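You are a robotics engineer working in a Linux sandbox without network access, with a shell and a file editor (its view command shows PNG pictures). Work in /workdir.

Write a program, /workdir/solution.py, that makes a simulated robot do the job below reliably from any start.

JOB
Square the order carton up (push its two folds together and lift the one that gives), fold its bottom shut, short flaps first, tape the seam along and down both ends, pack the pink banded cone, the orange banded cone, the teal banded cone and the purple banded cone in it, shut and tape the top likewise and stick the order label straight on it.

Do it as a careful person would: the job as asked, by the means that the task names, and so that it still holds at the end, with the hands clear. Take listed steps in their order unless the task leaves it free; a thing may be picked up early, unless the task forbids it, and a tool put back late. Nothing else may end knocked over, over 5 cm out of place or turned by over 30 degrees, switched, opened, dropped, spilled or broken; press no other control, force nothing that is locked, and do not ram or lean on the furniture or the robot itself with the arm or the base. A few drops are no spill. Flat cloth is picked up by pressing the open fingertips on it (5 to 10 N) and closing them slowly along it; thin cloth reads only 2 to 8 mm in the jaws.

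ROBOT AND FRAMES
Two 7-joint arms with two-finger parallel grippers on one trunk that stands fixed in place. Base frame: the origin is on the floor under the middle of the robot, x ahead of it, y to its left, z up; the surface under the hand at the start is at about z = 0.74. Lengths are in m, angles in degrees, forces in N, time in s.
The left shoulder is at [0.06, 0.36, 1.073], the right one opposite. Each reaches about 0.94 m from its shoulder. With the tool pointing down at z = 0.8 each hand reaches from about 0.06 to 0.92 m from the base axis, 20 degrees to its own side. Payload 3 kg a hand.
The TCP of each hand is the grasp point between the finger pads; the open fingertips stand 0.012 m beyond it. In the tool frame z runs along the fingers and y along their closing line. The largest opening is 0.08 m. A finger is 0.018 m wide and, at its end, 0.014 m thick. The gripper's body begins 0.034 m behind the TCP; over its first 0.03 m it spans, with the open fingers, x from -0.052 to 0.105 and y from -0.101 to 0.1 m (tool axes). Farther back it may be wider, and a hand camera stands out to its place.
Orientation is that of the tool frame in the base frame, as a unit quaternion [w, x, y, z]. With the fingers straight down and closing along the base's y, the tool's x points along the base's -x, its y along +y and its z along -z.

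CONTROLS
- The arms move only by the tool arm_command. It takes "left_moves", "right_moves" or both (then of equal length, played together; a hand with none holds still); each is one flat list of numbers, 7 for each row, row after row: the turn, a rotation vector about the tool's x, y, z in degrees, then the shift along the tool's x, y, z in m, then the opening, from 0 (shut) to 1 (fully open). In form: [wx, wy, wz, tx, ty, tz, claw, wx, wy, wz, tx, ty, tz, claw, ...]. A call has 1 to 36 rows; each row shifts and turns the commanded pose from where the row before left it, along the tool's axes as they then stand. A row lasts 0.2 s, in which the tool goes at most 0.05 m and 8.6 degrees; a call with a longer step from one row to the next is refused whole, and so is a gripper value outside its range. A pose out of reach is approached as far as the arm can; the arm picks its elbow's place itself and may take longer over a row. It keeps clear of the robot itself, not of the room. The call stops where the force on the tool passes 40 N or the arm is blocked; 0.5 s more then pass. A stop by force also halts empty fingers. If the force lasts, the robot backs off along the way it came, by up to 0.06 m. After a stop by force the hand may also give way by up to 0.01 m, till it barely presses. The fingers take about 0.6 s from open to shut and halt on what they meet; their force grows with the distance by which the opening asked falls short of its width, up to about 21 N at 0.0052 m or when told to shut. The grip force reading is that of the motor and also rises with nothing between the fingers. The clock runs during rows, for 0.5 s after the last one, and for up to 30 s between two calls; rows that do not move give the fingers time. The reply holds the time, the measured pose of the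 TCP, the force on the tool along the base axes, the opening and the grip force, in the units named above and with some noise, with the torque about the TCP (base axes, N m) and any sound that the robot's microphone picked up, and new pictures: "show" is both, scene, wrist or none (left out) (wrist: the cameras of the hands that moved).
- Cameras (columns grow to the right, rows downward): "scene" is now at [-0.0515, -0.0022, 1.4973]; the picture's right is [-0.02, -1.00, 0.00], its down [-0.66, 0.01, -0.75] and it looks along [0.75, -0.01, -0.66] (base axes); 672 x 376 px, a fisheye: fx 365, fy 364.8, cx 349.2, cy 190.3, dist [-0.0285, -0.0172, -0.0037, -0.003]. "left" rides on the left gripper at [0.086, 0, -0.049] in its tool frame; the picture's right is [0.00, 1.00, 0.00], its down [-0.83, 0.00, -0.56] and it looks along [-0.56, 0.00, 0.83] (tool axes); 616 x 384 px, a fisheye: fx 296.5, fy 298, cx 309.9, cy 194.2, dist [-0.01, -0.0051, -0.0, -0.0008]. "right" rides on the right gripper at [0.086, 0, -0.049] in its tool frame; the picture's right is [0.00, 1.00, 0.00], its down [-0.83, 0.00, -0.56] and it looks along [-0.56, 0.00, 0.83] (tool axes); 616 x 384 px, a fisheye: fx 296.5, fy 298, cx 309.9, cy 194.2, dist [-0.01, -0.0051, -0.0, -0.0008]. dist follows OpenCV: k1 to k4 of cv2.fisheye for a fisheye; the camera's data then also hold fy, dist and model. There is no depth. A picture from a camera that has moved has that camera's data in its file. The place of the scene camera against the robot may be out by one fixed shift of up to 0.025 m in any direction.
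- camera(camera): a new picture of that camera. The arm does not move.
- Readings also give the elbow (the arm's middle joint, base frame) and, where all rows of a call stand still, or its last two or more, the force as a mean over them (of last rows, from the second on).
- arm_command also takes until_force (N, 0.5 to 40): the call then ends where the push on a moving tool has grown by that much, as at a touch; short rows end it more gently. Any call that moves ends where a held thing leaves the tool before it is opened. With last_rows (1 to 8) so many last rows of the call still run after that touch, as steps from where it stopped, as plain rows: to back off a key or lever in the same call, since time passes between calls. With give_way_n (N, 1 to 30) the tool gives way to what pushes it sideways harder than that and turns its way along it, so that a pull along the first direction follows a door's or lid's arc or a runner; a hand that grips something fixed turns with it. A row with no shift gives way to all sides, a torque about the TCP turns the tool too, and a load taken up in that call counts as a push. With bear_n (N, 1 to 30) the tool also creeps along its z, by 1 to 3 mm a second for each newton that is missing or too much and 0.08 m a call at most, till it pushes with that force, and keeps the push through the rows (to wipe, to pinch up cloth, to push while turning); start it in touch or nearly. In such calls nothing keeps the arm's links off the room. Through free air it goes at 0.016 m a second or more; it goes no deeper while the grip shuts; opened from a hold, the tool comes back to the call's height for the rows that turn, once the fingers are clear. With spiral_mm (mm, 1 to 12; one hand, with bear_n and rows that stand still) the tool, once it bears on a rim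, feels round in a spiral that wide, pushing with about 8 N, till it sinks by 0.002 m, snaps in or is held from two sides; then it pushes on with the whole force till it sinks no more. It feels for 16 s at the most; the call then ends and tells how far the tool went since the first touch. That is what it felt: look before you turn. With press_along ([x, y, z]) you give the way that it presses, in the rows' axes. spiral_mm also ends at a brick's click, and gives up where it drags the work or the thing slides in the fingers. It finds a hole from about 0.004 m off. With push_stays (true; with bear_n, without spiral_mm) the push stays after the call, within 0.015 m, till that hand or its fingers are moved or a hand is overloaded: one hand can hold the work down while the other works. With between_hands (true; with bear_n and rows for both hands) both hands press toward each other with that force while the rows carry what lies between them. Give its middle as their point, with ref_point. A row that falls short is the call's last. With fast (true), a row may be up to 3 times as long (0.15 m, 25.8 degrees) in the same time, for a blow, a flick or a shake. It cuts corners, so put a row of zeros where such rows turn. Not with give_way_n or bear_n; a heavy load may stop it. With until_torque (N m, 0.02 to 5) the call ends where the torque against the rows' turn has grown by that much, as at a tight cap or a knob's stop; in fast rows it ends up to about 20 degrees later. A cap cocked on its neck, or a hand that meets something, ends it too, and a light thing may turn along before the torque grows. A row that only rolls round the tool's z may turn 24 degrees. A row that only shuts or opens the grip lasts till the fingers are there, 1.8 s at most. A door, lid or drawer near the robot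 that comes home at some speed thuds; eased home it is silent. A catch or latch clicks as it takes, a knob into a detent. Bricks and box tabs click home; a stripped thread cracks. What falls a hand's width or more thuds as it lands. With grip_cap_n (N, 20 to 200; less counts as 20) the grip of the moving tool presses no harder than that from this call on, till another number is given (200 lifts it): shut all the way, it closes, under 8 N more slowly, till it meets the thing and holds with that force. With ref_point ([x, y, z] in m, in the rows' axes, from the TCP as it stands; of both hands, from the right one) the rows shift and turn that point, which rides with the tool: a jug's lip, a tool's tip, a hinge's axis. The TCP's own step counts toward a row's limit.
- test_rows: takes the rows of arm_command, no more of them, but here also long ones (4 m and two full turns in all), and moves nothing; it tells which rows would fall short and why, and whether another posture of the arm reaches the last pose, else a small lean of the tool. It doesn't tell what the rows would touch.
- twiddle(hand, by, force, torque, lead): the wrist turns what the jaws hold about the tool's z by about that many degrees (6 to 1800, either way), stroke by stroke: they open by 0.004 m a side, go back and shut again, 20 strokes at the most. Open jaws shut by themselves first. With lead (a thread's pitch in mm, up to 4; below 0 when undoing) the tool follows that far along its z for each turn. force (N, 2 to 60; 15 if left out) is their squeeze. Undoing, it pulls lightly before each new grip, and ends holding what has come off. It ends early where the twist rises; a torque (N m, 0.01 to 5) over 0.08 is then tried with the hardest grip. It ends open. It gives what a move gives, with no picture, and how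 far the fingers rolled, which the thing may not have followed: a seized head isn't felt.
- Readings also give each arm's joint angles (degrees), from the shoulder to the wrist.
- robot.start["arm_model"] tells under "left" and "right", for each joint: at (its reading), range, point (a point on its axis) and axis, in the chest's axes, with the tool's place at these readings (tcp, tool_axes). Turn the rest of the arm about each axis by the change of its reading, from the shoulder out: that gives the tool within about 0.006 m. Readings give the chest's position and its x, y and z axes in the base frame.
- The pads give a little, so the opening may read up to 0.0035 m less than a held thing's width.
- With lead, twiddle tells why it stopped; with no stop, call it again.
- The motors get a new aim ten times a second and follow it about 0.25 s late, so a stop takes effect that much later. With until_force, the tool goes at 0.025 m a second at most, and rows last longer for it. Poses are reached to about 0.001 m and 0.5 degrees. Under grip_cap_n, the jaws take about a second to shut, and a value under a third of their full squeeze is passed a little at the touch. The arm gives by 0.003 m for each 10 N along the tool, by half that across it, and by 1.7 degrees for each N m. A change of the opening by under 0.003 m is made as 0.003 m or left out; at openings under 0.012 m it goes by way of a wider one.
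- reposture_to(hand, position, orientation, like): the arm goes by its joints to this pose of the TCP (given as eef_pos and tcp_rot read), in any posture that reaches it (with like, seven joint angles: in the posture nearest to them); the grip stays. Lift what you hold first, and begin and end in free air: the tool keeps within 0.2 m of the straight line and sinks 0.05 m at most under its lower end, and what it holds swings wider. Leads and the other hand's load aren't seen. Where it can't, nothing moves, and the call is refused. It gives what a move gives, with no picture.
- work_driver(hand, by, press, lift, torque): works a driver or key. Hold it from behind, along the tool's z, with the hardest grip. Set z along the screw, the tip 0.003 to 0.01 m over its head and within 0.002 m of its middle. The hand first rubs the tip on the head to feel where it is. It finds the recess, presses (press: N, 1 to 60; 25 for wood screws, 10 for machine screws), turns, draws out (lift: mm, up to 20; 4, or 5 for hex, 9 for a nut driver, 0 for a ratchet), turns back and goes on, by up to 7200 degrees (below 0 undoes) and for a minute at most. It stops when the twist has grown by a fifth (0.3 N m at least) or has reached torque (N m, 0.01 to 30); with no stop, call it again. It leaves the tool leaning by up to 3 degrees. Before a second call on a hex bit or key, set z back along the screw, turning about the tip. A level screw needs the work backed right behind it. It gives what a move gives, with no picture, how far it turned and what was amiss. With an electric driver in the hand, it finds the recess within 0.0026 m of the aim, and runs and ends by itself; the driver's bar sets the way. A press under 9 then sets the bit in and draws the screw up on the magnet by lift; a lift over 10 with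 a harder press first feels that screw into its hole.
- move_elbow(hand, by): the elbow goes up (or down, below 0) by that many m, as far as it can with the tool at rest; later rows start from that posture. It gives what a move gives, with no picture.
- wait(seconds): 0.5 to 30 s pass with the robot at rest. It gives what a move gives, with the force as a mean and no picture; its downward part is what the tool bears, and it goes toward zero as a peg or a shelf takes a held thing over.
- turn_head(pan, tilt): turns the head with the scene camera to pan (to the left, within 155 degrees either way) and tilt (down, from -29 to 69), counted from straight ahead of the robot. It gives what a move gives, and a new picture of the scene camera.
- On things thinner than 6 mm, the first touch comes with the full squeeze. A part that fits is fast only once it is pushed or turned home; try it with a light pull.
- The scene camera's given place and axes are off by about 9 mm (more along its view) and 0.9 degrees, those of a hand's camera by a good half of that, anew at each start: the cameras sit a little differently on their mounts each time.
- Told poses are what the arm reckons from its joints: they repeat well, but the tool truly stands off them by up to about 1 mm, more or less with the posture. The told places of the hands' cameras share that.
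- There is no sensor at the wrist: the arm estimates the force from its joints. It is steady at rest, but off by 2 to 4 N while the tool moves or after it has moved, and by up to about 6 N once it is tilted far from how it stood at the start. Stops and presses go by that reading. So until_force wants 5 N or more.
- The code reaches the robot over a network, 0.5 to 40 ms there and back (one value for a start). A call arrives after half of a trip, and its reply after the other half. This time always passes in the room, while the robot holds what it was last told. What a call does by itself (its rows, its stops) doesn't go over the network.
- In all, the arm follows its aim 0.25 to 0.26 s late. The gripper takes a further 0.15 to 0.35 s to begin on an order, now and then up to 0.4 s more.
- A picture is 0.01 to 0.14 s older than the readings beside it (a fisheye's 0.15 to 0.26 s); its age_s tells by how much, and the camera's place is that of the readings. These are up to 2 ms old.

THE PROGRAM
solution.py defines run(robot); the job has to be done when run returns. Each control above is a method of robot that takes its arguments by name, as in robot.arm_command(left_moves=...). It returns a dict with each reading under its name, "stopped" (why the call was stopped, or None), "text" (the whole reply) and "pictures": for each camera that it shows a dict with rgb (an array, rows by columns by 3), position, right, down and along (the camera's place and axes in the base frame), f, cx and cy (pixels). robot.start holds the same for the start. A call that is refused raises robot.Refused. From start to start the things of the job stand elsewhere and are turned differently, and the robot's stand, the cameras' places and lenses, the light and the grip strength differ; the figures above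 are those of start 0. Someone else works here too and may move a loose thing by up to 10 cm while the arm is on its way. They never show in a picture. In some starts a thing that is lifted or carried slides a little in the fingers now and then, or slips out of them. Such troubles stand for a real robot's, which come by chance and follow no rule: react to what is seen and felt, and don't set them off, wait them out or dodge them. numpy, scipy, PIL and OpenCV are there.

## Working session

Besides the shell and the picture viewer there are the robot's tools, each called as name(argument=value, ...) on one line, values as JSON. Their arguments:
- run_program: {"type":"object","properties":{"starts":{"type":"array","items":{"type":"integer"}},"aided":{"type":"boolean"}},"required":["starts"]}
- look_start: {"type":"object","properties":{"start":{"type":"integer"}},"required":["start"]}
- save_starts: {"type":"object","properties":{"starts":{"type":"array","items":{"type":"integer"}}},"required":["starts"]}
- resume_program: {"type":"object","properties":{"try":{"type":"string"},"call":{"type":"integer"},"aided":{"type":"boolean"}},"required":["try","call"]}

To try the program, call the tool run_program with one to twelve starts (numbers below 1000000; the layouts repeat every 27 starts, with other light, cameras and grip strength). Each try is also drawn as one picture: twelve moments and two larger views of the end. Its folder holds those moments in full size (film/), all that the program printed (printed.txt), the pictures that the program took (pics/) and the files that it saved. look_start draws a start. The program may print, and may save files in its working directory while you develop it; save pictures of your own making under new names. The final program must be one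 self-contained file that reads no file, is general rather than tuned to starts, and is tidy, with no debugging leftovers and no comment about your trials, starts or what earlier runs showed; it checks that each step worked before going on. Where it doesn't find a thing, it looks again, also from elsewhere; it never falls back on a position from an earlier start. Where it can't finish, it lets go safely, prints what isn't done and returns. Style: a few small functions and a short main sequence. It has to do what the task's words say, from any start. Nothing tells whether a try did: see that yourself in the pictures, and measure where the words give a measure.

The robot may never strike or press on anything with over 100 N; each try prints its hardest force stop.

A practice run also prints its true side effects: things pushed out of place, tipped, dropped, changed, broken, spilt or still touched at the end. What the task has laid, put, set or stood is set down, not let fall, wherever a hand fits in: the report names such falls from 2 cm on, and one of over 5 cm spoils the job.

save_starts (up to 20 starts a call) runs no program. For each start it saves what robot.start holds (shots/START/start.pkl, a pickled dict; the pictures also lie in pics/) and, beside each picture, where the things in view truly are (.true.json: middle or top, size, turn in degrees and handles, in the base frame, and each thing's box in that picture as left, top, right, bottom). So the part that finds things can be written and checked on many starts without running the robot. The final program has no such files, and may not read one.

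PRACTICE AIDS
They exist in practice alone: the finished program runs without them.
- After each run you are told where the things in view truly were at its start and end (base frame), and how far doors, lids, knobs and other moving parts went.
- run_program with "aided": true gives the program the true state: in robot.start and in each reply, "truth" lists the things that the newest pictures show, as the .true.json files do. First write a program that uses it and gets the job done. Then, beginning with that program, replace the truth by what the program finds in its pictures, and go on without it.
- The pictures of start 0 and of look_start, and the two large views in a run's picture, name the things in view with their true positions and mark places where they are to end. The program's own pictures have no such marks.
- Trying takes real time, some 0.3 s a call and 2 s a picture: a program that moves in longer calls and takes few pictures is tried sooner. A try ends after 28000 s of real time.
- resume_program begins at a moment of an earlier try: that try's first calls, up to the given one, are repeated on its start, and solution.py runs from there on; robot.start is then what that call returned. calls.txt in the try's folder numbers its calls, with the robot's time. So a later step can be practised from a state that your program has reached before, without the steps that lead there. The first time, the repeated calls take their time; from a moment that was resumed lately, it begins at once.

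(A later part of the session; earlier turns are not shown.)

```bash
cd /workdir; cat src/a_core.py src/b_see.py
```

```text
"""Squares up the order carton, tapes its bottom, packs four cones, tapes its top and labels it."""
from collections import namedtuple
from functools import reduce
from itertools import combinations

import cv2
import numpy as np
from scipy import ndimage, optimize
from scipy.spatial.transform import Rotation

X, Y, Z = np.eye(3)
SIDE = {"left": 1, "right": -1}
TABLE = 0.74
CRUISE = 1.13                    # a hand at this height clears everything on the table
TIP = 0.012                      # the fingertips stand this far beyond the TCP
LENS = np.array([0.086, 0, -0.049])
LENS_AXES = np.array([[0, -0.8268, -0.5625], [1, 0, 0], [0, -0.5625, 0.8268]])


class Failed(Exception):
    """A step could not be done."""


# ---------------------------------------------------------------- geometry

def vec(*values):
    return np.array(values, float)


def unit(v):
    return np.asarray(v, float) / np.linalg.norm(v)


def sin(degrees):
    return np.sin(np.radians(degrees))


def cos(degrees):
    return np.cos(np.radians(degrees))


def rot(axis, degrees):
    return Rotation.from_rotvec(unit(axis) * np.radians(degrees)).as_matrix()


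def frame(z, x):
    """The tool's axes with the fingers along z and the camera's side toward x."""
    z = unit(z)
    x = unit(x - z * np.dot(x, z))
    return np.column_stack([x, np.cross(z, x), z])


def tip_pose(point, axes):
    return point - TIP * axes[:, 2], axes


def raised(pose, by):
    return pose[0] + Z * by, pose[1]


def pair(*poses):
    """A path of the left hand about a thing's middle, with the right hand opposite."""
    half = rot(Z, 180)
    return {"left": list(poses), "right": [(half @ point, half @ axes) for point, axes in poses]}


def above(paths, by):
    """The first pose of each path, raised."""
    return {hand: [raised(path[0], by)] for hand, path in paths.items()}


def joined(*parts):
    return {hand: [pose for part in parts for pose in part.get(hand, [])] for hand in SIDE
            if any(hand in part for part in parts)}


def view_pose(eye, target, down):
    """The tool's pose that has its camera at eye, looking at target."""
    along = unit(target - eye)
    down = unit(down - along * np.dot(down, along))
    axes = np.column_stack([np.cross(down, along), down, along]) @ LENS_AXES.T
    return eye - axes @ LENS, frame(axes[:, 2], axes[:, 0])


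class Spot(namedtuple("Spot", "x y yaw z", defaults=(0.0, TABLE))):
    """A level frame: s is its forward axis and t the one to its left."""

    @property
    def s(self):
        return vec(cos(self.yaw), sin(self.yaw), 0)

    @property
    def t(self):
        return vec(-sin(self.yaw), cos(self.yaw), 0)

    def at(self, s=0.0, t=0.0, z=0.0):
        return vec(self.x, self.y, self.z + z) + self.s * s + self.t * t

    def place(self, points):
        return self.at() + np.asarray(points) @ np.array([self.s, self.t, Z])

    def local(self, points):
        return (np.asarray(points) - self.at()) @ np.array([self.s, self.t, Z]).T

    def pose(self, pose):
        return self.place(pose[0]), rot(Z, self.yaw) @ pose[1]

    def paths(self, paths):
        return {hand: [self.pose(pose) for pose in path] for hand, path in paths.items()}

    def shifted(self, s=0.0, t=0.0, turn=0.0, z=0.0):
        return Spot(*self.at(s, t)[:2], self.yaw + turn, self.z + z)

    def toward(self, other, part):
        return Spot(*(vec(*self) * (1 - part) + vec(*other) * part))

    def near(self, other, distance, degrees):
        return np.hypot(self.x - other.x, self.y - other.y) < distance and abs(self.yaw - other.yaw) < degrees


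# ---------------------------------------------------------------- the robot

class Arm:
    """The kinematics of one arm, to choose a posture that lasts through a whole path."""

    def __init__(self, start, hand):
        model, chest = start["arm_model"][hand], np.array(start["chest position"])
        self.home, self.limits = np.array(model["at"]), np.array(model["range"]) + [4, -4]
        self.points, self.axes = np.array(model["point"]) + chest, np.array([unit(a) for a in model["axis"]])
        self.tool = np.array(model["tcp"]) + chest, np.array(model["tool_axes"]).T

    def forward(self, joints):
        turn, shift, points, axes = np.eye(3), np.zeros(3), [], []
        steps = Rotation.from_rotvec(self.axes * np.radians(joints - self.home)[:, None]).as_matrix()
        for axis, point, step in zip(self.axes, self.points, steps):
            points.append(turn @ point + shift)
            axes.append(turn @ axis)
            turn, shift = turn @ step, shift + turn @ (point - step @ point)
        return turn @ self.tool[0] + shift, turn @ self.tool[1], np.array(points), np.array(axes)

    def inverse(self, pose, joints):
        for _ in range(30):
            tcp, tool, points, axes = self.forward(joints)
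            error = np.r_[pose[0] - tcp, 0.3 * Rotation.from_matrix(pose[1] @ tool.T).as_rotvec()]
            jacobian = np.vstack([np.cross(axes, tcp - points).T, 0.3 * axes.T])
            inverse = jacobian.T @ np.linalg.inv(jacobian @ jacobian.T + 1e-4 * np.eye(6))
            elbow_up = vec(0, 0, -0.3 * np.radians(joints[2]), 0, 0, 0, 0)
            step = np.degrees(inverse @ error + (np.eye(7) - inverse @ jacobian) @ elbow_up)
            joints = np.clip(joints + step * min(1, 25 / (np.abs(step).max() + 1e-9)), *self.limits.T)
            if np.abs(step).max() < 0.2:
                break
        return joints, np.linalg.norm(error)

    def posture(self, path):
        """The joint angles at the path's first pose from which the rest is the easiest."""
        choices = []
        for seed in ((10, 15, 0, 115, roll, 60, spin) for roll in (-90, 0, 90) for spin in (-150, -45, 60)):
            joints = first = self.inverse(path[0], vec(*seed))[0]
            cost = 0
            for pose in path:
                joints, error = self.inverse(pose, joints)
                margin = min((joints - self.limits[:, 0]).min(), (self.limits[:, 1] - joints).min())
                cost += 100 * error + (abs(joints[2]) + abs(joints[4])) / 300 + max(0, 16 - margin) / 30
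            choices.append((cost, list(first)))
        return min(choices)[1]


class Bot:
    """The robot, moved by poses (position, axes) in the base frame."""

    def __init__(self, robot):
        self.robot, self.reply, self.heard = robot, robot.start, ""
        self.arms = {hand: Arm(robot.start, hand) for hand in SIDE}
        self.aim = {hand: self.pose(hand) for hand in SIDE}
        self.claw = {hand: min(1.0, self.opening(hand) / 0.08) for hand in SIDE}
        self.mount = {hand: np.zeros(6) for hand in SIDE}
        self.white = {hand: np.zeros(3) for hand in SIDE}
        self.pinning = None      # the hand that has to stay where it is, holding flaps down

    def pose(self, hand):
        w, *xyz = self.reply[hand + "_tcp_rot"]
        return vec(*self.reply[hand + "_eef_pos"]), Rotation.from_quat([*xyz, w]).as_matrix()

    def force(self, hand):
        return vec(*self.reply[hand + "_force"])

    def opening(self, hand):
        return self.reply[hand + "_opening"]

    def lag(self, hand):
        """How far the hand stands off its commanded place."""
        return self.pose(hand)[0] - self.aim[hand][0]

    def call(self, control, **arguments):
        self.reply = getattr(self.robot, control)(**arguments)
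        self.heard += "".join(line for line in self.reply["text"].splitlines() if line.startswith("heard"))
        return not self.reply["stopped"]

    def rows(self, paths, step, turn):
        """Straight paths cut into rows of equal number: for each hand a list of (row, pose after it)."""
        now, rows = dict(self.aim), {hand: [] for hand in paths}
        for goals in zip(*paths.values()):
            legs = {hand: (goal[0] - now[hand][0], Rotation.from_matrix(now[hand][1].T @ goal[1]).as_rotvec())
                    for hand, goal in zip(paths, goals)}
            count = int(max(max(np.linalg.norm(shift) / step, np.degrees(np.linalg.norm(spin)) / turn)
                            for shift, spin in legs.values()) * 0.999) + 1
            for hand, (shift, spin) in legs.items():
                for _ in range(count):
                    position, axes = now[hand]
                    now[hand] = position + shift / count, axes @ Rotation.from_rotvec(spin / count).as_matrix()
                    rows[hand].append(([*np.degrees(spin / count), *(axes.T @ shift / count), self.claw[hand]], now[hand]))
        return rows

    def move(self, paths, step=0.045, turn=8, claw=None, **options):
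        """Plays a pose or a list of poses for each hand named; False if that was stopped."""
        paths = {hand: path if isinstance(path, list) else [path] for hand, path in paths.items()}
        if claw is not None:
            self.claw.update(dict.fromkeys(paths, claw))
        rows = self.rows(paths, step, turn)
        for first in range(0, len(rows[next(iter(rows))]), 36):
            part = {hand: rows[hand][first:first + 36] for hand in rows}
            moves = {hand + "_moves": [float(v) for row, _ in part[hand] for v in row] for hand in part}
            free = self.call("arm_command", **moves, **options)
            self.aim.update({hand: part[hand][-1][1] if free else self.pose(hand) for hand in part})
            if not free:
                return False
        return True

    def shift(self, shifts, **options):
        return self.move({hand: (self.aim[hand][0] + by, self.aim[hand][1]) for hand, by in shifts.items()}, **options)

    def grip(self, hand, claw):
        self.shift({hand: 0 * Z}, claw=claw)
        return self.opening(hand)

    def clear(self):
        """Takes the hands up and out to their own sides, above everything on the table."""
        self.move({hand: [raised(pose, max(0, CRUISE - pose[0][2])), (self.perch(hand), pose[1])]
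                   for hand, pose in self.aim.items() if hand != self.pinning})

    @staticmethod
    def perch(hand, aside=0.27):
        return vec(0.5, aside * SIDE[hand], 1.18)

    def fly(self, paths, claw=None):
        """Goes by way of the perch to the first pose of each path, in a posture that suits the whole path."""
        paths = {hand: path if isinstance(path, list) else [path] for hand, path in paths.items()}
        self.clear()
        for hand, path in paths.items():
            pose = self.perch(hand, 0.27 if len(paths) > 1 else np.clip(path[0][0][1] * SIDE[hand], 0.1, 0.4)), path[0][1]
            x, y, z, w = Rotation.from_matrix(pose[1]).as_quat().tolist()
            try:
                free = self.call("reposture_to", hand=hand, position=pose[0].tolist(), orientation=[w, x, y, z],
                                 like=[float(v) for v in self.arms[hand].posture([pose] + path)])
                self.aim[hand] = pose if free else self.pose(hand)
            except self.robot.Refused:
                self.move({hand: pose})
        return self.move({hand: path[0] for hand, path in paths.items()}, claw=claw)

    def press(self, ways, force, stiffness, reach, lever=None):
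        """Moves the hands along their ways till they push with that force; False if nothing resists within reach.

        The push of a held thing's end, at lever in the tool's frame, is told by its torque."""
        def push(hand):
            if lever is None:
                return -self.force(hand) @ ways[hand]
            moment = np.cross(self.aim[hand][1] @ lever, ways[hand])
            return -vec(*self.reply[hand + "_torque"]) @ moment / (moment @ moment)

        free, gone = np.mean([push(hand) for hand in ways]), 0
        while gone < reach:
            felt = np.mean([push(hand) for hand in ways]) - free
            if felt > 0.85 * force:
                return True
            step = max((force - felt) / stiffness, 0.0005)
            self.shift({hand: way * step for hand, way in ways.items()}, step=0.004)
            gone += step
        return False

    def picture(self, hand):
        self.call("wait", seconds=0.5)
        data = self.robot.camera(camera=hand)["pictures"][hand]
        return Picture(data, self.mount[hand], self.white[hand])


# ---------------------------------------------------------------- pictures

HUES = {"pink": (19, 13, 0.3), "orange": (-34, 11, 0.5), "teal": (182, 35, 0.15), "purple": (55, 25, 0.18),
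        "red": (-7, 11, 0.4), "tape": (-60, 12, 0.55), "card": (-63, 8, 0.28), "wood": (-46, 9, 0.15)}
WOOD = vec(4.88, 4.67, 4.44)     # log of the table's colour in neutral light
FINGER_ROW = 292                 # the fingers hide what is below this row of a hand's picture


def blur(image, width):
    return cv2.GaussianBlur(np.asarray(image, np.float32), (0, 0), width)


def level_grid(z, step, xs=(0.25, 1.0), ys=(-0.75, 0.7)):
    x, y = np.meshgrid(np.arange(*xs, step), np.arange(*ys, step), indexing="ij")
    return np.stack([x, y, np.full_like(x, z)], -1)


class Picture:
    """A fisheye picture; mount is the camera's true turn and shift from its told place, white its colour cast."""

    def __init__(self, data, mount, white):
        self.data, self.layers = data, {}
        self.colour = (np.log(np.asarray(data["rgb"], np.float32) + 4) - white).astype(np.float32)
        axes = np.array([data["right"], data["down"], data["along"]], float).T
        self.eye = np.array(data["position"]) + axes @ mount[3:]
        self.axes = axes @ Rotation.from_rotvec(mount[:3]).as_matrix()

    def pixels(self, points):
        seen = ((np.asarray(points) - self.eye) @ self.axes).astype(np.float32)
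        radius = np.hypot(seen[..., :1], seen[..., 1:2]) + 1e-9
        angle = np.minimum(np.arctan2(radius, seen[..., 2:]), 1.5)
        stretch = np.polyval(np.float32([*self.data["dist"][::-1], 1]), angle * angle)
        focal, centre = np.float32([[self.data["f"], self.data["fy"]], [self.data["cx"], self.data["cy"]]])
        return centre + focal * seen[..., :2] * (angle * stretch / radius)

    @staticmethod
    def read(image, pixels):
        """The image's values at the pixels; nan where it shows nothing of the room."""
        flat = np.resize(pixels, (pixels.size // 2000 + 1, 1000, 2))
        values = cv2.remap(image[:FINGER_ROW], flat, None, cv2.INTER_LINEAR, borderValue=[np.nan] * 4)
        return values.reshape(flat.size // 2, -1)[:pixels.size // 2].reshape(pixels.shape[:-1] + image.shape[2:])

    def sample(self, points, name=None):
        return self.read(self.colour if name is None else self.mask(name), self.pixels(points))

    def mask(self, name):
        if name not in self.layers:
            red, green, blue = cv2.split(blur(self.colour, 0.8))
            depth, hue = cv2.cartToPolar(red - green, blue - green, angleInDegrees=True)
            if name in HUES:
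                middle, width, least = HUES[name]
                mask = (np.abs((hue - middle + 180) % 360 - 180) < width) & (depth > least)
            else:
                mask = (depth < 0.2) & (green > WOOD[1] + 0.25 if name == "white" else green < WOOD[1] + 0.25)
            self.layers[name] = blur(mask, 0.8)
        return self.layers[name]

    def contrast(self, lines, width):
        """How strong an edge lies along each line (points on the last axis but one), from 0 to 1."""
        if width not in self.layers:
            self.layers[width] = [slope * width for slope in np.gradient(blur(self.colour, width), axis=(1, 0))]
        pixels = self.pixels(lines)
        along, middles = np.diff(pixels, axis=-2), (pixels[..., 1:, :] + pixels[..., :-1, :]) / 2
        along /= np.linalg.norm(along, axis=-1, keepdims=True) + 1e-6
        rightward, downward = (self.read(slope, middles) for slope in self.layers[width])
        strength = np.linalg.norm((rightward * along[..., 1:] - downward * along[..., :1]).mean(-2), axis=-1)
        return strength / (strength + 0.1)


def grain(picture, grid, width):
    """The table's grain on the grid, how it changes with the camera's mount, and where it is seen."""
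    rays, grey = grid - picture.eye, np.nan_to_num(picture.sample(grid).mean(-1))
    wood = (-rays[..., 2] > 0.6 * np.linalg.norm(rays, axis=-1)) & (np.abs(grey - WOOD.mean()) < 0.55)
    wood &= blur(np.nan_to_num(picture.sample(grid, "wood")), 1) > 0.5
    wood = ndimage.binary_erosion(wood, iterations=3)
    fine = [blur(grey * wood, w) / (blur(wood, w) + 1e-6) for w in (width, 3 * width)]
    slope = np.stack(np.gradient(fine[0] - fine[1], grid[1, 0, 0] - grid[0, 0, 0]), -1)
    pull = np.dstack([slope, -(slope * rays[..., :2]).sum(-1) / rays[..., 2]])
    change = -np.dstack([np.cross(rays, pull) @ picture.axes, pull @ picture.axes])
    return fine[0] - fine[1], change, wood & (blur(wood, 1.5 * width) > 0.9)


def calibrate(bot, shots):
    """Finds the hand cameras' colour casts and true mounts from the table in the shots (hand, camera's data)."""
    hands, prior = list(SIDE), np.tile([1 / 0.008] * 3 + [1 / 0.005] * 3, 2) ** 2
    for hand in hands:
        table = level_grid(TABLE, 0.01, (0.45, 0.8), (-0.7, 0.5))
        colours = [Picture(data, np.zeros(6), 0).sample(table) for owner, data in shots if owner == hand]
        bot.white[hand] = np.nanmedian(colours, (0, 1, 2)) - WOOD
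    for step, width in [(0.006, 1.5)] * 4 + [(0.004, 1.0)] * 5 + [(0.003, 0.8)] * 5:
        grid = level_grid(TABLE, step)
        maps = [(hands.index(hand), *grain(Picture(data, bot.mount[hand], bot.white[hand]), grid, width))
                for hand, data in shots]
        mounts = np.concatenate([bot.mount[hand] for hand in hands])
        normal, side = np.diag(prior), -prior * mounts
        for (a, fine_a, change_a, seen_a), (b, fine_b, change_b, seen_b) in combinations(maps, 2):
            both = seen_a & seen_b
            error, jacobian = (fine_a - fine_b)[both], np.zeros((both.sum(), 12))
            jacobian[:, 6 * a:6 * a + 6] += change_a[both]
            jacobian[:, 6 * b:6 * b + 6] -= change_b[both]
            weight = 0.02 / (0.012 ** 2 + error ** 2)
            normal, side = normal + jacobian.T * weight @ jacobian, side - jacobian.T @ (weight * error)
        bot.mount.update(zip(hands, (mounts + 1.6 * np.linalg.solve(normal, side)).reshape(2, 6)))


# ---------------------------------------------------------------- shapes

FLAP, LEAFLET_SLOPE = 0.075, 0.51
UPRIGHT, INVERTED = 0.123, 0.197               # height of the upper flaps' hinges, either way up
Shape = namedtuple("Shape", "patches lines")   # points of each colour, and edges, in a thing's own frame
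Fit = namedtuple("Fit", "spot angle cover sharpness")


def anneal(score, low, high, count):
    """The best (x, y, yaw, angle) between low and high by score(tries, size), where size shrinks from 1."""
    random = np.random.default_rng(1)
    tries = random.uniform(low, high, (count, 4))
    for size in 0.72 ** np.arange(13):
        best = tries[np.argsort(-score(tries, size))[:int(4 + 50 * size)]]
        steps = random.normal(size=(420, 4)) * [0.012, 0.012, 8, 12] * size
        tries = np.vstack([best, np.clip(np.resize(best, steps.shape) + steps, low, high)])
        tries[-80:, 3] = random.uniform(low[3], high[3], 80)
    return best[0]


def spread_out(points, tries):
    """Points of a thing's own frame at each of the tries."""
    turns = Rotation.from_euler("z", -tries[:, 2:3], degrees=True).as_matrix()
    return (points @ turns + np.insert(tries[:, None, :2], 2, TABLE, -1)).astype(np.float32)


def match(pictures, shapes, tries, width):
    """Score, colour cover and edge sharpness of tries of a shape that is given at the angles 0, 90 and 180."""
    along, across = cos(tries[:, 3]), sin(tries[:, 3])
    weights = np.column_stack([1 + along - across, 2 * across, 1 - along - across]) / 2

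    def placed(parts):
        points = (weights @ np.reshape(parts, (3, -1))).reshape(len(tries), -1, 3)
        return spread_out(points, tries).reshape((len(tries),) + np.shape(parts)[1:])

    def tally(values, even):
        seen = (~np.isnan(values)).sum((0, 2))
        return np.nansum(values - even, (0, 2)) / values.shape[2], np.nansum(values, (0, 2)) / np.maximum(seen, 1)

    patches = {name: placed([shape.patches[name] for shape in shapes]) for name in shapes[0].patches}
    score, cover = np.mean([tally(np.array([picture.sample(points, name) for picture in pictures]), 0.25)
                            for name, points in patches.items()], 0)
    if not width:
        return score, cover, 0 * cover
    lines = placed([shape.lines for shape in shapes])
    edge, sharpness = tally(np.array([picture.contrast(lines, width) for picture in pictures]), 0.2)
    return score * min(1, width / 4) + 2 * edge, cover, sharpness


def locate(pictures, shape, guess, spread, angles=(0, 0)):
    """Where shape(angle) best fits the pictures, within spread (x, y, yaw) of the guess."""
    shapes = [shape(angle) for angle in (0, 90, 180)]
    low, high = vec(*vec(*guess[:3]) - spread, angles[0]), vec(*vec(*guess[:3]) + spread, angles[1])

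    def score(tries, size):
        return match(pictures, shapes, tries, 0 if size == 1 else 4 if size > 0.3 else 2 if size > 0.1 else 1)[0]

    best = anneal(score, low, high, int(np.clip(np.prod((high - low) / [0.02, 0.02, 20, 30] + 1), 1500, 9000)))
    _, cover, sharpness = match(pictures, shapes, best[None], 1)
    return Fit(Spot(*best[:3]), best[3], cover[0], sharpness[0])


def outline(*corners, piece=0.04):
    """A run of straight edges, cut into lines of four points."""
    lines = []
    for a, b in zip(corners, corners[1:]):
        knots = np.linspace(a, b, max(1, round(np.linalg.norm(np.subtract(a, b)) / piece)) + 1)
        lines += [np.linspace(p, q, 4) for p, q in zip(knots, knots[1:])]
    return lines


def ring(centre, radius, count=8):
    angles = np.arange(count)[:, None] * 360 / count
    return centre + radius * (X * cos(angles) + Y * sin(angles))


def circle(centre, radius):
    points = ring(centre, radius, 18)
    return [np.roll(points, -n, 0)[:4] for n in range(0, 18, 3)]


def lattice(xs, ys, z):
    return [vec(x, y, z) for x in xs for y in ys]


def rectangle(xs, ys, z):
    return outline(*[vec(xs[i], ys[j], z) for i, j in ((0, 0), (1, 0), (1, 1), (0, 1), (0, 0))])


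def cone_shape(colour):
    yarn = np.vstack([ring(Z * 0.084, 0.013), ring(Z * 0.07, 0.014), ring(Z * 0.008, 0.018)])
    return lambda _: Shape({colour: yarn}, circle(Z * 0.085, 0.0165) + circle(Z * 0.095, 0.004))


def gun_shape(_):
    """The tape gun on its side, from the middle of its roller."""
    hub = vec(-0.105, 0.0588, 0.055)
    return Shape({"red": [*ring(hub, 0.028), *lattice(np.linspace(-0.27, -0.18, 4), (0.027, 0.039), 0.04)]},
                 circle(hub, 0.038) + circle(hub, 0.0535) + rectangle((-0.292, -0.166), (0.022, 0.044), 0.042))


def label_shape(_):
    """The label on its feeder."""
    white = lattice((-0.05, -0.038, 0, 0.025, 0.05), (-0.032, 0.032), 0.075)
    slate = lattice((-0.015, 0.02, 0.05), (-0.049, 0.049), 0.075) + lattice([0.07], (-0.04, 0, 0.04), 0.075)
    return Shape({"white": white, "slate": slate}, rectangle((-0.057, 0.057), (-0.038, 0.038), 0.075))


def leaflet_shape(_):
    """The standing leaflet's face, from the middle of its foot."""
    def face(t, height):
        return vec(LEAFLET_SLOPE * height, t, height)
    white = [face(t, 0.006) for t in np.linspace(-0.2, 0.2, 9)] + [face(t, h) for t in (-0.2, 0.2) for h in (0.05, 0.1, 0.15)]
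    table = lattice([-0.012], np.linspace(-0.2, 0.2, 9), 0) + lattice([0], (-0.225, 0.225), 0)
    return Shape({"white": white, "wood": table},
                 outline(face(-0.21, 0.2), face(-0.21, 0), face(0.21, 0), face(0.21, 0.2)))


def table_shape(_):
    """The table's front edge."""
    return Shape({"wood": lattice((0.01, 0.03, 0.06), np.linspace(-0.7, 0.45, 12), 0)},
                 outline(-0.7 * Y, 0.45 * Y, piece=0.06))


def lying_shape(angle):
    """The carton on its long wall, opened by that angle, from the middle of its flat outline."""
    left = vec(0, 0.182, 0.003)
    ridge = left + 0.152 * (Z * sin(angle) - Y * cos(angle)) + Z * 0.004
    right = ridge - Y * 0.212
    card = [a + (b - a) * k + X * s for a, b in ((left, ridge), (ridge, right)) for k in (0.08, 0.5, 0.92)
            for s in (-0.125, -0.04, 0.04, 0.125)]
    rim = [corner + X * s for s, corners in ((0.135, (left, ridge, right)), (-0.135, (right, ridge, left))) for corner in corners]
    return Shape({"card": card}, outline(*rim, rim[0]))


def corners(angle, height, out=0.0):
    """The corners of the standing carton whose walls meet at that angle."""
    across = X * cos(angle) + Y * sin(angle)
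    return [X * (0.107 + out) * s + across * (0.077 + out) * t + Z * height for s, t in ((1, 1), (-1, 1), (-1, -1), (1, -1))]


def walls(angle, height):
    """The standing carton's upright folds and its foot."""
    foot = corners(angle, 0, 0.001)
    card = [corner + Z * z for corner in corners(angle, 0, -0.015) for z in (0.02, height / 2, height - 0.02)]
    posts = [line for corner in foot for line in outline(corner, corner + Z * height, piece=0.06)]
    return Shape({"card": card}, outline(*foot, foot[0], piece=0.07) + posts)


def tube_shape(top):
    """The carton on end with its flaps straight up, its walls meeting at the angle."""
    def shape(angle):
        a, b, c, d = corners(angle, top + FLAP)
        card, lines = walls(angle, top)
        for start, end, lower in ((a, b, 0), (b, c, 0.004), (c, d, 0), (d, a, 0.004)):
            lines = lines + outline(start * 0.98 + end * 0.02 - Z * lower, end * 0.98 + start * 0.02 - Z * lower, piece=0.1)
        return Shape(card, lines)
    return shape


def flaps_shape(top, out):
    """The squared carton with its short (out is X) or long (out is Y) upper flaps folded inward by the angle."""
    def shape(angle):
        card, lines = walls(90, top)
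        for way in (out, -out):
            hinge = way * [0.107, 0.077, 0] + Z * (top - 0.004 * abs(way[0]))
            along, flap = np.cross(Z, way) * [0.104, 0.073, 0], FLAP * (Z * cos(angle) - way * sin(angle))
            lines = lines + outline(hinge + along, hinge + along + flap, hinge - along + flap, hinge - along)
        return Shape(card, lines)
    return shape


def shut_shape(top):
    """The carton with its upper flaps shut."""
    card, lines = walls(90, top)
    rim = corners(90, top + 0.001, 0.001)
    return lambda _: Shape(card, lines + outline(*rim, rim[0]))


def stuck_shape(_):
    """The label on the carton's top."""
    white = lattice((-0.05, -0.038, 0, 0.025, 0.05), (-0.032, 0.032), UPRIGHT + 0.003)
    return Shape({"white": white}, rectangle((-0.057, 0.057), (-0.038, 0.038), UPRIGHT + 0.003))
```

```bash
cd /workdir; cat src/c_room.py src/d_paths.py src/dbg.py src/t1.py
```

```text
# ---------------------------------------------------------------- the room

CONES = ("pink", "orange", "teal", "purple")
SEARCH = {"edge": (table_shape, (0.42, 0, 0), (0.18, 0, 0)), "leaflet": (leaflet_shape, (0.85, 0.1, 0), (0.22, 0.3, 25)),
          "gun": (gun_shape, (0.72, 0.3, 0), (0.25, 0.3, 40)), "label": (label_shape, (0.68, -0.1, 0), (0.27, 0.4, 45)),
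          "carton": (lambda _: lying_shape(2), (0.6, 0.1, 0), (0.25, 0.3, 45)),
          **{colour: (cone_shape(colour), (0.6, -0.1, 0), (0.35, 0.65, 0)) for colour in CONES}}
BLOCKS = {"edge": [(-1, -0.025, -2, 2, -1, -0.04)], "leaflet": [(0, 0.3, -0.21, 0.21, -1, 0.268)],
          "gun": [(-0.295, -0.15, 0.01, 0.06, -1, 0.046), (-0.16, -0.05, 0.004, 0.114, -1, 0.058),
                  (-0.06, 0.012, -0.012, 0.04, -1, 0.058)],
          "label": [(-0.034, 0.086, -0.059, 0.059, -1, 0.076), (-0.057, 0, -0.038, 0.038, 0.065, 0.076)],
          "lane": [(-0.2, -0.04, -0.11, 0.06, -1, -0.04)],
          **{colour: [(-0.021, 0.021, -0.021, 0.021, -1, 0.095)] for colour in CONES}}
HAND = np.vstack([lattice((-0.01, 0.01), (-0.056, 0.056), TIP), lattice((-0.024, 0.024), np.linspace(-0.1, 0.1, 7), -0.034),
                  lattice([-0.052], (-0.035, 0, 0.035), -0.045), lattice([0.086], (-0.025, 0.025), -0.049),
                  lattice([0.105], (-0.025, 0.025), -0.067), ring(-0.13 * Z, 0.05, 6), ring(-0.22 * Z, 0.06, 6)])


def clear_fit(fit):
    return fit.cover > 0.5 and fit.sharpness > 0.3


def swept(paths, body=HAND):
    return np.vstack([point + body @ axes.T for path in paths.values() for point, axes in path])


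class Room:
    """Where each thing was last seen, and the search for places with room to work."""

    def __init__(self, bot):
        self.bot, self.spots = bot, {}

    def survey(self, shift):
        """Pictures of the whole table, from three sides with each hand, as (hand, camera's data)."""
        views, shots = {}, []
        for hand, side in SIDE.items():
            eyes = [((0.43, 0.25, 1.27), (0.64, 0.22), X), ((0.55, 0.42, 1.2), (0.58, 0.15), -Y * side),
                    ((0.5, 0.12, 1.16), (0.62, 0.32), X * 0.6 + Y * side * 0.8)]
            views[hand] = [view_pose((vec(*eye) + shift) * [1, side, 1], (vec(*target, TABLE) + shift) * [1, side, 1], down)
                           for eye, target, down in (eyes if side > 0 else [eyes[0], eyes[2], eyes[1]])]
        self.bot.fly(views, claw=1)
        for poses in zip(*views.values()):
            self.bot.move(dict(zip(views, poses)))
            shots += [(hand, self.bot.picture(hand).data) for hand in SIDE]
        return shots

    def find_all(self):
        for shift in (vec(0, 0, 0), vec(0.08, 0.1, 0), vec(-0.04, 0.05, 0.03)):
            shots = self.survey(shift)
            if not self.spots:
                calibrate(self.bot, shots)
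            pictures = [Picture(data, self.bot.mount[hand], self.bot.white[hand]) for hand, data in shots]
            fits = {name: locate(pictures, *search) for name, search in SEARCH.items() if name not in self.spots}
            self.spots.update({name: fit.spot for name, fit in fits.items() if clear_fit(fit)})
            if len(self.spots) == len(SEARCH):
                return pictures
        raise Failed("not found: " + ", ".join(set(SEARCH) - set(self.spots)))

    def look(self, name, shape, angles=(90, 90), hands=SIDE, reach=0.13):
        """Finds a thing anew about where it should be, from other sides too if it isn't plain to see."""
        guess, pictures = self.spots[name], []
        for back, aside in ((0.08, 0.22), (0.0, 0.3), (0.18, 0.16)):
            self.bot.fly({hand: view_pose(vec(guess.x - back, guess.y + aside * SIDE[hand], 1.25),
                                          vec(guess.x + 0.06, guess.y, 0.85), X) for hand in hands})
            pictures += [self.bot.picture(hand) for hand in hands]
            fit = locate(pictures, shape, guess, (reach, reach, 40), angles)
            if clear_fit(fit):
                self.spots[name], self.pictures = fit.spot, pictures
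                return fit
        raise Failed("the " + name + " is not to be seen as it should be")

    def approach(self, name, hand, hover, shape=None):
        """Takes the hand to hover(spot) over a thing and follows it till it is seen to stay there."""
        shape = shape or SEARCH[name][0]
        for _ in range(5):
            spot = self.spots[name]
            self.bot.move({hand: hover(spot)})
            fit = locate([self.bot.picture(hand)], shape, spot, (0.12, 0.12, 0 if name in CONES else 30))
            if not clear_fit(fit):
                self.look(name, shape, hands=[hand], reach=0.25)
                self.bot.fly({hand: hover(self.spots[name])})
                continue
            self.spots[name] = fit.spot
            if fit.spot.near(spot, 0.008, 4):
                return fit.spot
        raise Failed("the " + name + " doesn't stay in sight")

    def gaps(self, points, without=()):
        """For each block that stands on the table, how near the points (last axis but one) come to it."""
        gaps = []
        for name, blocks in BLOCKS.items():
            if name in self.spots and name not in without:
                s, t, z = np.moveaxis(self.spots[name].local(points).astype(np.float32), -1, 0)
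                if name == "leaflet":
                    s = s - LEAFLET_SLOPE * np.maximum(z, 0)
                gaps += [reduce(np.maximum, (s0 - s, s - s1, t0 - t, t - t1, z0 - z, z - z1)).min(-1)
                         for s0, s1, t0, t1, z0, z1 in blocks]
        return np.array(gaps)

    def crowding(self, tries, body):
        """How tight it is for the body's points at each try: about 1 where something touches."""
        return np.exp(np.minimum(-self.gaps(spread_out(body, tries), CONES) / 0.009, 5)).sum(0)

    def strain(self, tries, paths):
        """How near the paths at each try come to the arms' reach, near or far: about 1 at its end."""
        cost = 0
        for hand, path in paths.items():
            wrists = spread_out(np.array([point - 0.21 * axes[:, 2] for point, axes in path]), tries)
            reach = np.linalg.norm(wrists - self.bot.arms[hand].points[1], axis=-1)
            beyond = np.max([0.255 - reach, reach - 0.81, 0.17 - wrists[..., 0]], (0, 2))
            cost += np.exp(np.minimum(beyond / 0.015, 5))
        return cost

    def plan(self, need, wish, slid=None):
        """The spot near the wished one that best meets a need, and the cost of any spot; slid is pushed there."""
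        body = np.unique(np.round(np.vstack([need.body, swept(need.paths)]) / 0.004), axis=0) * 0.004

        def cost(tries):
            total = self.crowding(tries, body) + self.strain(tries, need.paths)
            for part in () if slid is None else (0.25, 0.5, 0.75):
                total += self.crowding(tries * part + vec(*wish[:3], 0) * (1 - part), slid) / 3
            return total + np.linalg.norm((tries[:, :3] - wish[:3]) / [0.5, 0.5, 150], axis=1)

        best = anneal(lambda tries, _: -cost(tries), vec(0.38, -0.2, need.yaws[0], 0), vec(0.7, 0.21, need.yaws[1], 0), 4000)
        return Spot(*best[:3]), lambda spot: cost(vec(*spot[:3], 0)[None])[0]


# ---------------------------------------------------------------- paths, each in the frame of the thing it works on

def slanted(way, degrees, x):
    """The tool's axes with the fingers along a level way, dipped by that much."""
    return frame(way * cos(degrees) - Z * sin(degrees), x)


def footprint(points):
    """Points all round a carton with these corners, below the table's top so that its edge counts too."""
    return np.vstack(outline(*points, points[0], piece=0.09)) * [1, 1, 0] - 0.05 * Z


def fold_paths(angles, gap):
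    """Fingertips against the flat carton's two folds, the right one raised by each of the angles."""
    right = []
    for angle in angles:
        wall, lean = max(0, 0.0415 - 0.057 * cos(angle) / sin(angle)), np.interp(angle, (12, 45), (20, 0))
        height = 0.002 + 0.15 * (sin(angle) - sin(2)) - 0.004 * max(0, angle - 50) / 30
        axes = rot(X, -lean) @ frame(-Z, -Y)
        right.append(tip_pose(vec(0, 0.15 * (1 - cos(angle)) - 0.183 - gap - wall, height) + 0.0105 * axes[:, 0], axes))
    axes = rot(X, 20) @ frame(-Z, Y)
    return {"left": [tip_pose(vec(0, 0.183 + gap, 0.002) + 0.0105 * axes[:, 0], axes)] * len(right), "right": right}


def pinch_pose(angle, side, back=0.0, up=0.0):
    """The hand of that side at the upper bottom flap of the lying carton."""
    axes = slanted(X, 35, Y * side) @ rot(Y, 15)
    return vec(-0.117, 0.12 - 0.15 * cos(angle), 0.012 + 0.15 * sin(angle) + up) - back * axes[:, 2], axes


def stand_path(angle, side):
    point, axes = pinch_pose(angle, side)
    pivot = vec(0.135, point[1], 0)
    return [(pivot + rot(Y, turn) @ (point - pivot) - X * 0.2 * turn / 90 + Z * min(0.015, turn / 1000),
             rot(Y, turn * 55 / 90) @ axes) for turn in np.linspace(7.5, 90, 12)]


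def diagonal(angle):
    """Half the standing carton's diagonal between its first folds, and its turn from the long walls."""
    corner = corners(angle, 0)[0]
    return np.linalg.norm(corner), np.degrees(np.arctan2(corner[1], corner[0]))


def corner_pose(angle, gap=0.0):
    """Shut fingertips on a fold of the standing carton, whose diagonal lies along t."""
    return tip_pose(vec(0, diagonal(angle)[0] + 0.002 + gap, 0.16), slanted(-Y, 12, Z))


def clasp(height, gap, roll=0.0):
    """Fingertips on both long walls, nearly level so that their pads bear, with the hands rolled about t."""
    return {hand: [tip_pose(vec(0, (0.08 + gap) * side, height), rot(Y, roll) @ slanted(-Y * side, 7 * cos(roll), Z))]
            for hand, side in SIDE.items()}


def flap_pose(hinge, out, angle, radius, axes, face, gap=0.0, finger=0):
    """Fingertips on the outer (face 1) or inner (-1) side of a flap that is folded inward by that angle."""
    along, normal = Z * cos(angle) - out * sin(angle), (out * cos(angle) + Z * sin(angle)) * face
    gap += 0.002 + 0.009 * abs(normal @ axes[:, 0]) + 0.007 * abs(normal @ axes[:, 1])
    if face > 0:
        lean = np.degrees(np.arcsin(-axes[:, 2] @ out))
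        gap += (FLAP - radius) * np.tan(np.radians(max(0, -angle - lean)))
    return tip_pose(hinge + radius * along + gap * normal + finger * 0.047 * axes[:, 1] * np.sign(axes[:, 1] @ out), axes)


def short_pose(top, angle, face, gap=0.0):
    axes = rot(Y, 5) @ frame(-Z, Y * cos(20) + X * sin(20))
    radius = np.interp(angle, (0, 90, 170), (0.058, 0.04, 0.033))
    return flap_pose(vec(0.107, 0, top - 0.004), X, angle, radius, axes, face, gap, finger=1)


def long_pose(top, angle, face, gap=0.0):
    axes = slanted(-Y, 27 if face > 0 else 75, Y)
    return flap_pose(vec(0, 0.077, top), Y, angle, np.interp(angle, (0, 90), (0.058, 0.038)), axes, face, gap)


def pin_pose(top, s, t, heading, lean, up):
    """Fingertips on the shut flaps, pointing toward the heading."""
    way = rot(Z, heading) @ X
    return tip_pose(vec(s, t, top + 0.002 + 0.009 * sin(lean) + up), slanted(way, 90 - lean, -way))


ROLLER = vec(0.182, 0.033, 0)    # the tape gun's roller, from the grasp on its handle
HUB = vec(0.0772, -0.027, -0.0246)    # and the middle of its roll's upper face
DROOP = 14                       # the gun's weight turns it in the jaws, by up to twice this
GUN = np.vstack([ring(ROLLER + Z * z, 0.012, 4) for z in (-0.03, 0.03)] + [ring(vec(0.077, -0.026, z), 0.056) for z in (-0.03, 0.03)]
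                + [lattice((-0.11, -0.06), (-0.012, 0.012), 0)]) @ rot(Y, DROOP)


def roller_pose(top, s, z, lean, t=0.0, slide=0.0, droop=DROOP):
    """The left hand with the gun's roller at s along the seam and z over it, the handle leaning forward."""
    axes = rot(Y, lean) @ frame(-Y, -Z)
    return vec(s, t, top + z) - axes @ (ROLLER + X * slide), axes @ rot(Y, droop)


def handle_pose(up=0.0, ahead=0.0):
    """The left hand round the lying gun's handle."""
    return vec(ahead - ROLLER[0], ROLLER[1], 0.03 + up), frame(-Z, X)


def packing_poses(s, t):
    """The axes to take a cone with, and the pose that stands it there with the hand clear of the walls."""
    axes, lean = rot(X, 333 * t - 5) @ frame(-Z, -Y), rot(Y, -7 * np.sign(s))
    return axes, (vec(s, t, 0.008) + lean @ Z * 0.086, lean @ axes)


def label_pose(point, dip):
    return point, slanted(X, dip, -Y) @ rot(Y, 15)


def lay_path():
    """The label's near end, as the label is rolled down beside the seam."""
    steps = [(0.057 - 0.106 * cos(slope), 0.106 * sin(slope), dip) for slope, dip in ((44, 35), (36, 35), (28, 38), (20, 42))]
    return [label_pose(vec(s, -0.037, UPRIGHT + 0.002 + z), dip) for s, z, dip in steps + [(-0.043, 0.03, 48)]]


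Need = namedtuple("Need", "paths body yaws")   # what a step wants room for, and how the carton may be turned for it
BOX = footprint(corners(90, 0))
FLAT = np.vstack(rectangle((-0.135, 0.135), (-0.183, 0.183), 0) + [lattice((-0.06, 0.06), np.linspace(-0.12, 0.12, 4), 0)])
OPENING = Need(joined(fold_paths([2], 0.01), {"right": [pinch_pose(35, -1, 0.05)] + stand_path(35, -1)[::4]}),
               np.vstack([FLAT, lattice((-0.095, 0.095), (-0.17, 0.17), -0.05)]), (-28, 28))
SQUARING = Need(pair(corner_pose(38, 0.04)), footprint(corners(38, 0)) @ rot(Z, 74).T, (-25, 5))
SQUARED = Need(pair(corner_pose(120, 0.06)), footprint(corners(90, 0)) @ rot(Z, 55).T, (-28, -20))
LABELLING = Need(joined({"right": lay_path()}, clasp(0.09, 0.02)), BOX, (-15, 25))
FLIPPING = Need(joined(clasp(0.08, 0.025), clasp(0.08, 0)), BOX, (-12, 20))


def sealing(top):
    first = 0 if top == INVERTED else -55
    gun = {"left": [roller_pose(top, *place) for place in ((-0.13, -0.05, -3), (-0.1, 0.01, 12), (0.118, -0.045, 52))]}
    flaps = pair(raised(short_pose(top, first / 2, 1, 0.012), 0.035), long_pose(top, first, 1, 0.015))
    return Need(joined(gun, flaps, clasp(0.117, 0.015, -180) if top == INVERTED else {}), np.vstack([BOX, swept(gun, GUN)]), (-4, 20))

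# ---- debugging
import pickle, sys, time, os, traceback
np.set_printoptions(precision=4, suppress=True, linewidth=220)
TRUTH = {}; LOG = open('log.txt', 'w'); NPIC = [0]; NCALL = [0]
def log(*a): print(*a, file=LOG, flush=True)
def where(k=2):
    f = sys._getframe(k); names = []
    while f and f.f_code.co_name != 'run':
        if f.f_code.co_name not in ('call', 'dcall', 'move', 'shift', 'dmove', '<lambda>', '<listcomp>', '<dictcomp>', 'dev_run', 'dlocate', 'dplan', 'grip'): names.append(f.f_code.co_name)
        f = f.f_back
    return '/'.join(names[::-1][-2:])
_move, _call, _picture, _locate, _plan = Bot.move, Bot.call, Bot.picture, locate, Room.plan
fmt = lambda s: '%.0f,%.0f,%.1f' % (s[0] * 1000, s[1] * 1000, s[2])
def note(rep):
    for t in rep.get('truth') or []:
        if isinstance(t, dict): TRUTH[t['name']] = t
def dcall(self, control, **a):
    NCALL[0] += 1
    try: r = _call(self, control, **a)
    except Exception as e: log('REFUSED', where(), control, str(e)[:150]); raise
    if control == 'reposture_to' and (self.reply['stopped'] or np.abs(np.subtract(a['like'], self.reply[a['hand'] + '_joint angles'])).max() > 25):
        log('  swing', a['hand'], np.round(a['like']), 'got', np.round(self.reply[a['hand'] + '_joint angles']), self.reply['stopped'] or '')
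    return r
def dmove(self, paths, *a, **k):
    r = _move(self, paths, *a, **k); rep = self.reply; w = where(); s = '[%d %.0f] %s' % (NCALL[0], rep['clock'], w); bad = not r
    for h, path in paths.items():
        q, Q = path[-1] if isinstance(path, list) else path; p, R = self.pose(h)
        ang = np.degrees(np.linalg.norm(Rotation.from_matrix(R.T @ Q).as_rotvec()))
        s += ' | %s %s e%s a%.0f F%s o%.0f' % (h[0], ','.join('%.0f' % v for v in p * 1000), ','.join('%.0f' % v for v in (p - q) * 1000), ang, ','.join('%.0f' % v for v in self.force(h)), self.opening(h) * 1000)
        if 'run_tape' in w and h == 'left': s += ' T%.2f' % (vec(*rep['left_torque']) @ R[:, 2])
        if ang > 4 or np.linalg.norm(p - q) > .015: s += ' !q' + ','.join('%.0f' % v for v in rep[h + '_joint angles']); bad = True
    heard = [l[:60] for l in rep['text'].split('\n') if l.startswith('heard')]
    if bad or heard or not ('fly' in w or 'clear' in w.split('/')[-1:] or 'survey' in w): log(s.replace('-0,', '0,').replace('-0 ', '0 '), ('STOP ' + rep['stopped'][:70]) if rep['stopped'] else '', *heard)
    return r
def dpicture(self, hand):
    self.call('wait', seconds=0.5); NCALL[0] += 1
    rep = self.robot.camera(camera=hand); data = rep['pictures'][hand]; TRUTH.clear(); note(rep); NPIC[0] += 1
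    pickle.dump(dict(data=data, mount=self.mount[hand], white=self.white[hand], truth=dict(TRUTH), hand=hand), open('p%03d_%s_%s.pkl' % (NPIC[0], where().replace('/', '.'), hand), 'wb'))
    p = Picture(data, self.mount[hand], self.white[hand]); p.truth = dict(TRUTH); p.n = NPIC[0]; return p
def true_carton(T):
    P = {k: np.array(t['centre'] if 'wall' in n else t['pivot']) for k in ('left', 'right', 'front', 'back') for n, t in T.items() if n.startswith('order carton ' + k) and ('flap' in n or 'centre' in t)}
    A = [unit(t['axis']) for n, t in T.items() if 'flap' in n and n.split()[2] in ('front', 'back')]
    C = [(P[a] + P[b]) / 2 for a, b in (('left', 'right'), ('front', 'back')) if a in P and b in P]
    return fmt([*C[-1][:2], (np.degrees(np.arctan2(A[0][1], A[0][0])) + 60) % 180 - 60]) if C and A else '?'
def dlocate(pictures, shape, guess, spread, angles=(0, 0)):
    f = _locate(pictures, shape, guess, spread, angles); T = {}
    for p in pictures: T.update(getattr(p, 'truth', {}))
    w = where(); c = 'carton' if any('card' == k for k in shape(0).patches) else ''
    log('  fit', w, [getattr(p, 'n', 0) for p in pictures if hasattr(p, 'n')], *shape(0).patches, fmt(f.spot), 'a%.0f c%.2f s%.2f' % f[1:], 'guess', fmt(guess), *(['true', true_carton(T), ' '.join('%s=%.0f' % (''.join(x[0] for x in n[13:].split()), t['now']) for n, t in sorted(T.items()) if 'now' in t and abs(t['now']) > 1.5)] if c and T else []))
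    if hasattr(pictures[0], 'n'): pickle.dump(dict(pics=[p.n for p in pictures], lines=[f.spot.place(l) for l in shape(f.angle).lines], fit=(tuple(f.spot), *f[1:]), guess=tuple(guess), spread=spread, angles=angles, shape=(shape.__qualname__.split('.')[0], {k: c.cell_contents for k, c in zip(shape.__code__.co_freevars, shape.__closure__ or ()) if k in ('top', 'out')})), open('f%03d.pkl' % pictures[-1].n, 'wb'))
    return f
def dplan(self, *a):
    s, c = _plan(self, *a); log('  plan', where(), fmt(s), 'cost %.2f here %.2f' % (c(s), c(self.spots['carton']))); return s, c
Bot.move, Bot.call, Bot.picture, locate, Room.plan = dmove, dcall, dpicture, dlocate, dplan
_slip = gun_slip
def gun_slip(bot):
    r = _slip(bot); log('  slip %.1f mm %.1f deg' % (r['slide'] * 1000, r['droop'])); return r
_attempts = attempts; ONCE = []
def attempts(what, count=3):
    for k in _attempts(what, count):
        if k: log('AGAIN', what); print('again', what)
        if k and any(w in what for w in ONCE): raise Failed('debug stop')
        yield k
def dev_run(robot, steps, resume=None):
    """steps: list of (name, fn(room)); resume: (run folder, step name)"""
    if resume:
        st = pickle.load(open('/workdir/runs/%s/st_%s.pkl' % resume, 'rb')); start = dict(robot.start)
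        robot.start.update({k: v for k, v in pickle.load(open('/workdir/shots/0/start.pkl', 'rb')).items() if k not in start})
    bot = Bot(robot); room = Room(bot)
    if resume:
        bot.aim, bot.claw, bot.mount, bot.white, NCALL[0], NPIC[0] = st['bot']; room.spots = {k: Spot(*v) for k, v in st['spots'].items()}; room.__dict__.update(st['more'])
        steps = steps[[n for n, _ in steps].index(resume[1]):]
    for name, fn in steps:
        pickle.dump(dict(bot=(bot.aim, bot.claw, bot.mount, bot.white, NCALL[0], NPIC[0]), spots={k: tuple(v) for k, v in room.spots.items()}, more={k: v for k, v in room.__dict__.items() if k in ('angle',)}), open('st_%s.pkl' % name, 'wb'))
        log('=====', name, 'after call', NCALL[0])
        try: fn(room)
        except Exception as e: log(traceback.format_exc()[-500:]); print('FAILED', name, repr(e)[:100]); return
def s_find(room): room.first = room.find_all()
def s_open(room): room.angle = open_out(room)
PLACES = (0.02, 0.048), (-0.02, 0.016), (0.02, -0.016), (-0.02, -0.048)
STEPS = [('find', s_find), ('bench', lambda r: clear_bench(r, r.first)), ('open', s_open), ('stand', lambda r: stand_up(r, r.angle)), ('square', square_up),
         ('bring', lambda r: bring(r, sealing(INVERTED), tube_shape(INVERTED), lambda goal: carry(r, goal, INVERTED))),
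         ('bottom', lambda r: seal(r, INVERTED)), ('flip', turn_over), ('splay', splay), ('pack', lambda r: [pack(r, c, p) for c, p in zip(CONES, PLACES)]),
         ('top', lambda r: seal(r, UPRIGHT)), ('label', stick_label), ('end', lambda r: r.bot.clear())]
def run(robot): dev_run(robot, STEPS)
ONCE += ['seam']
```

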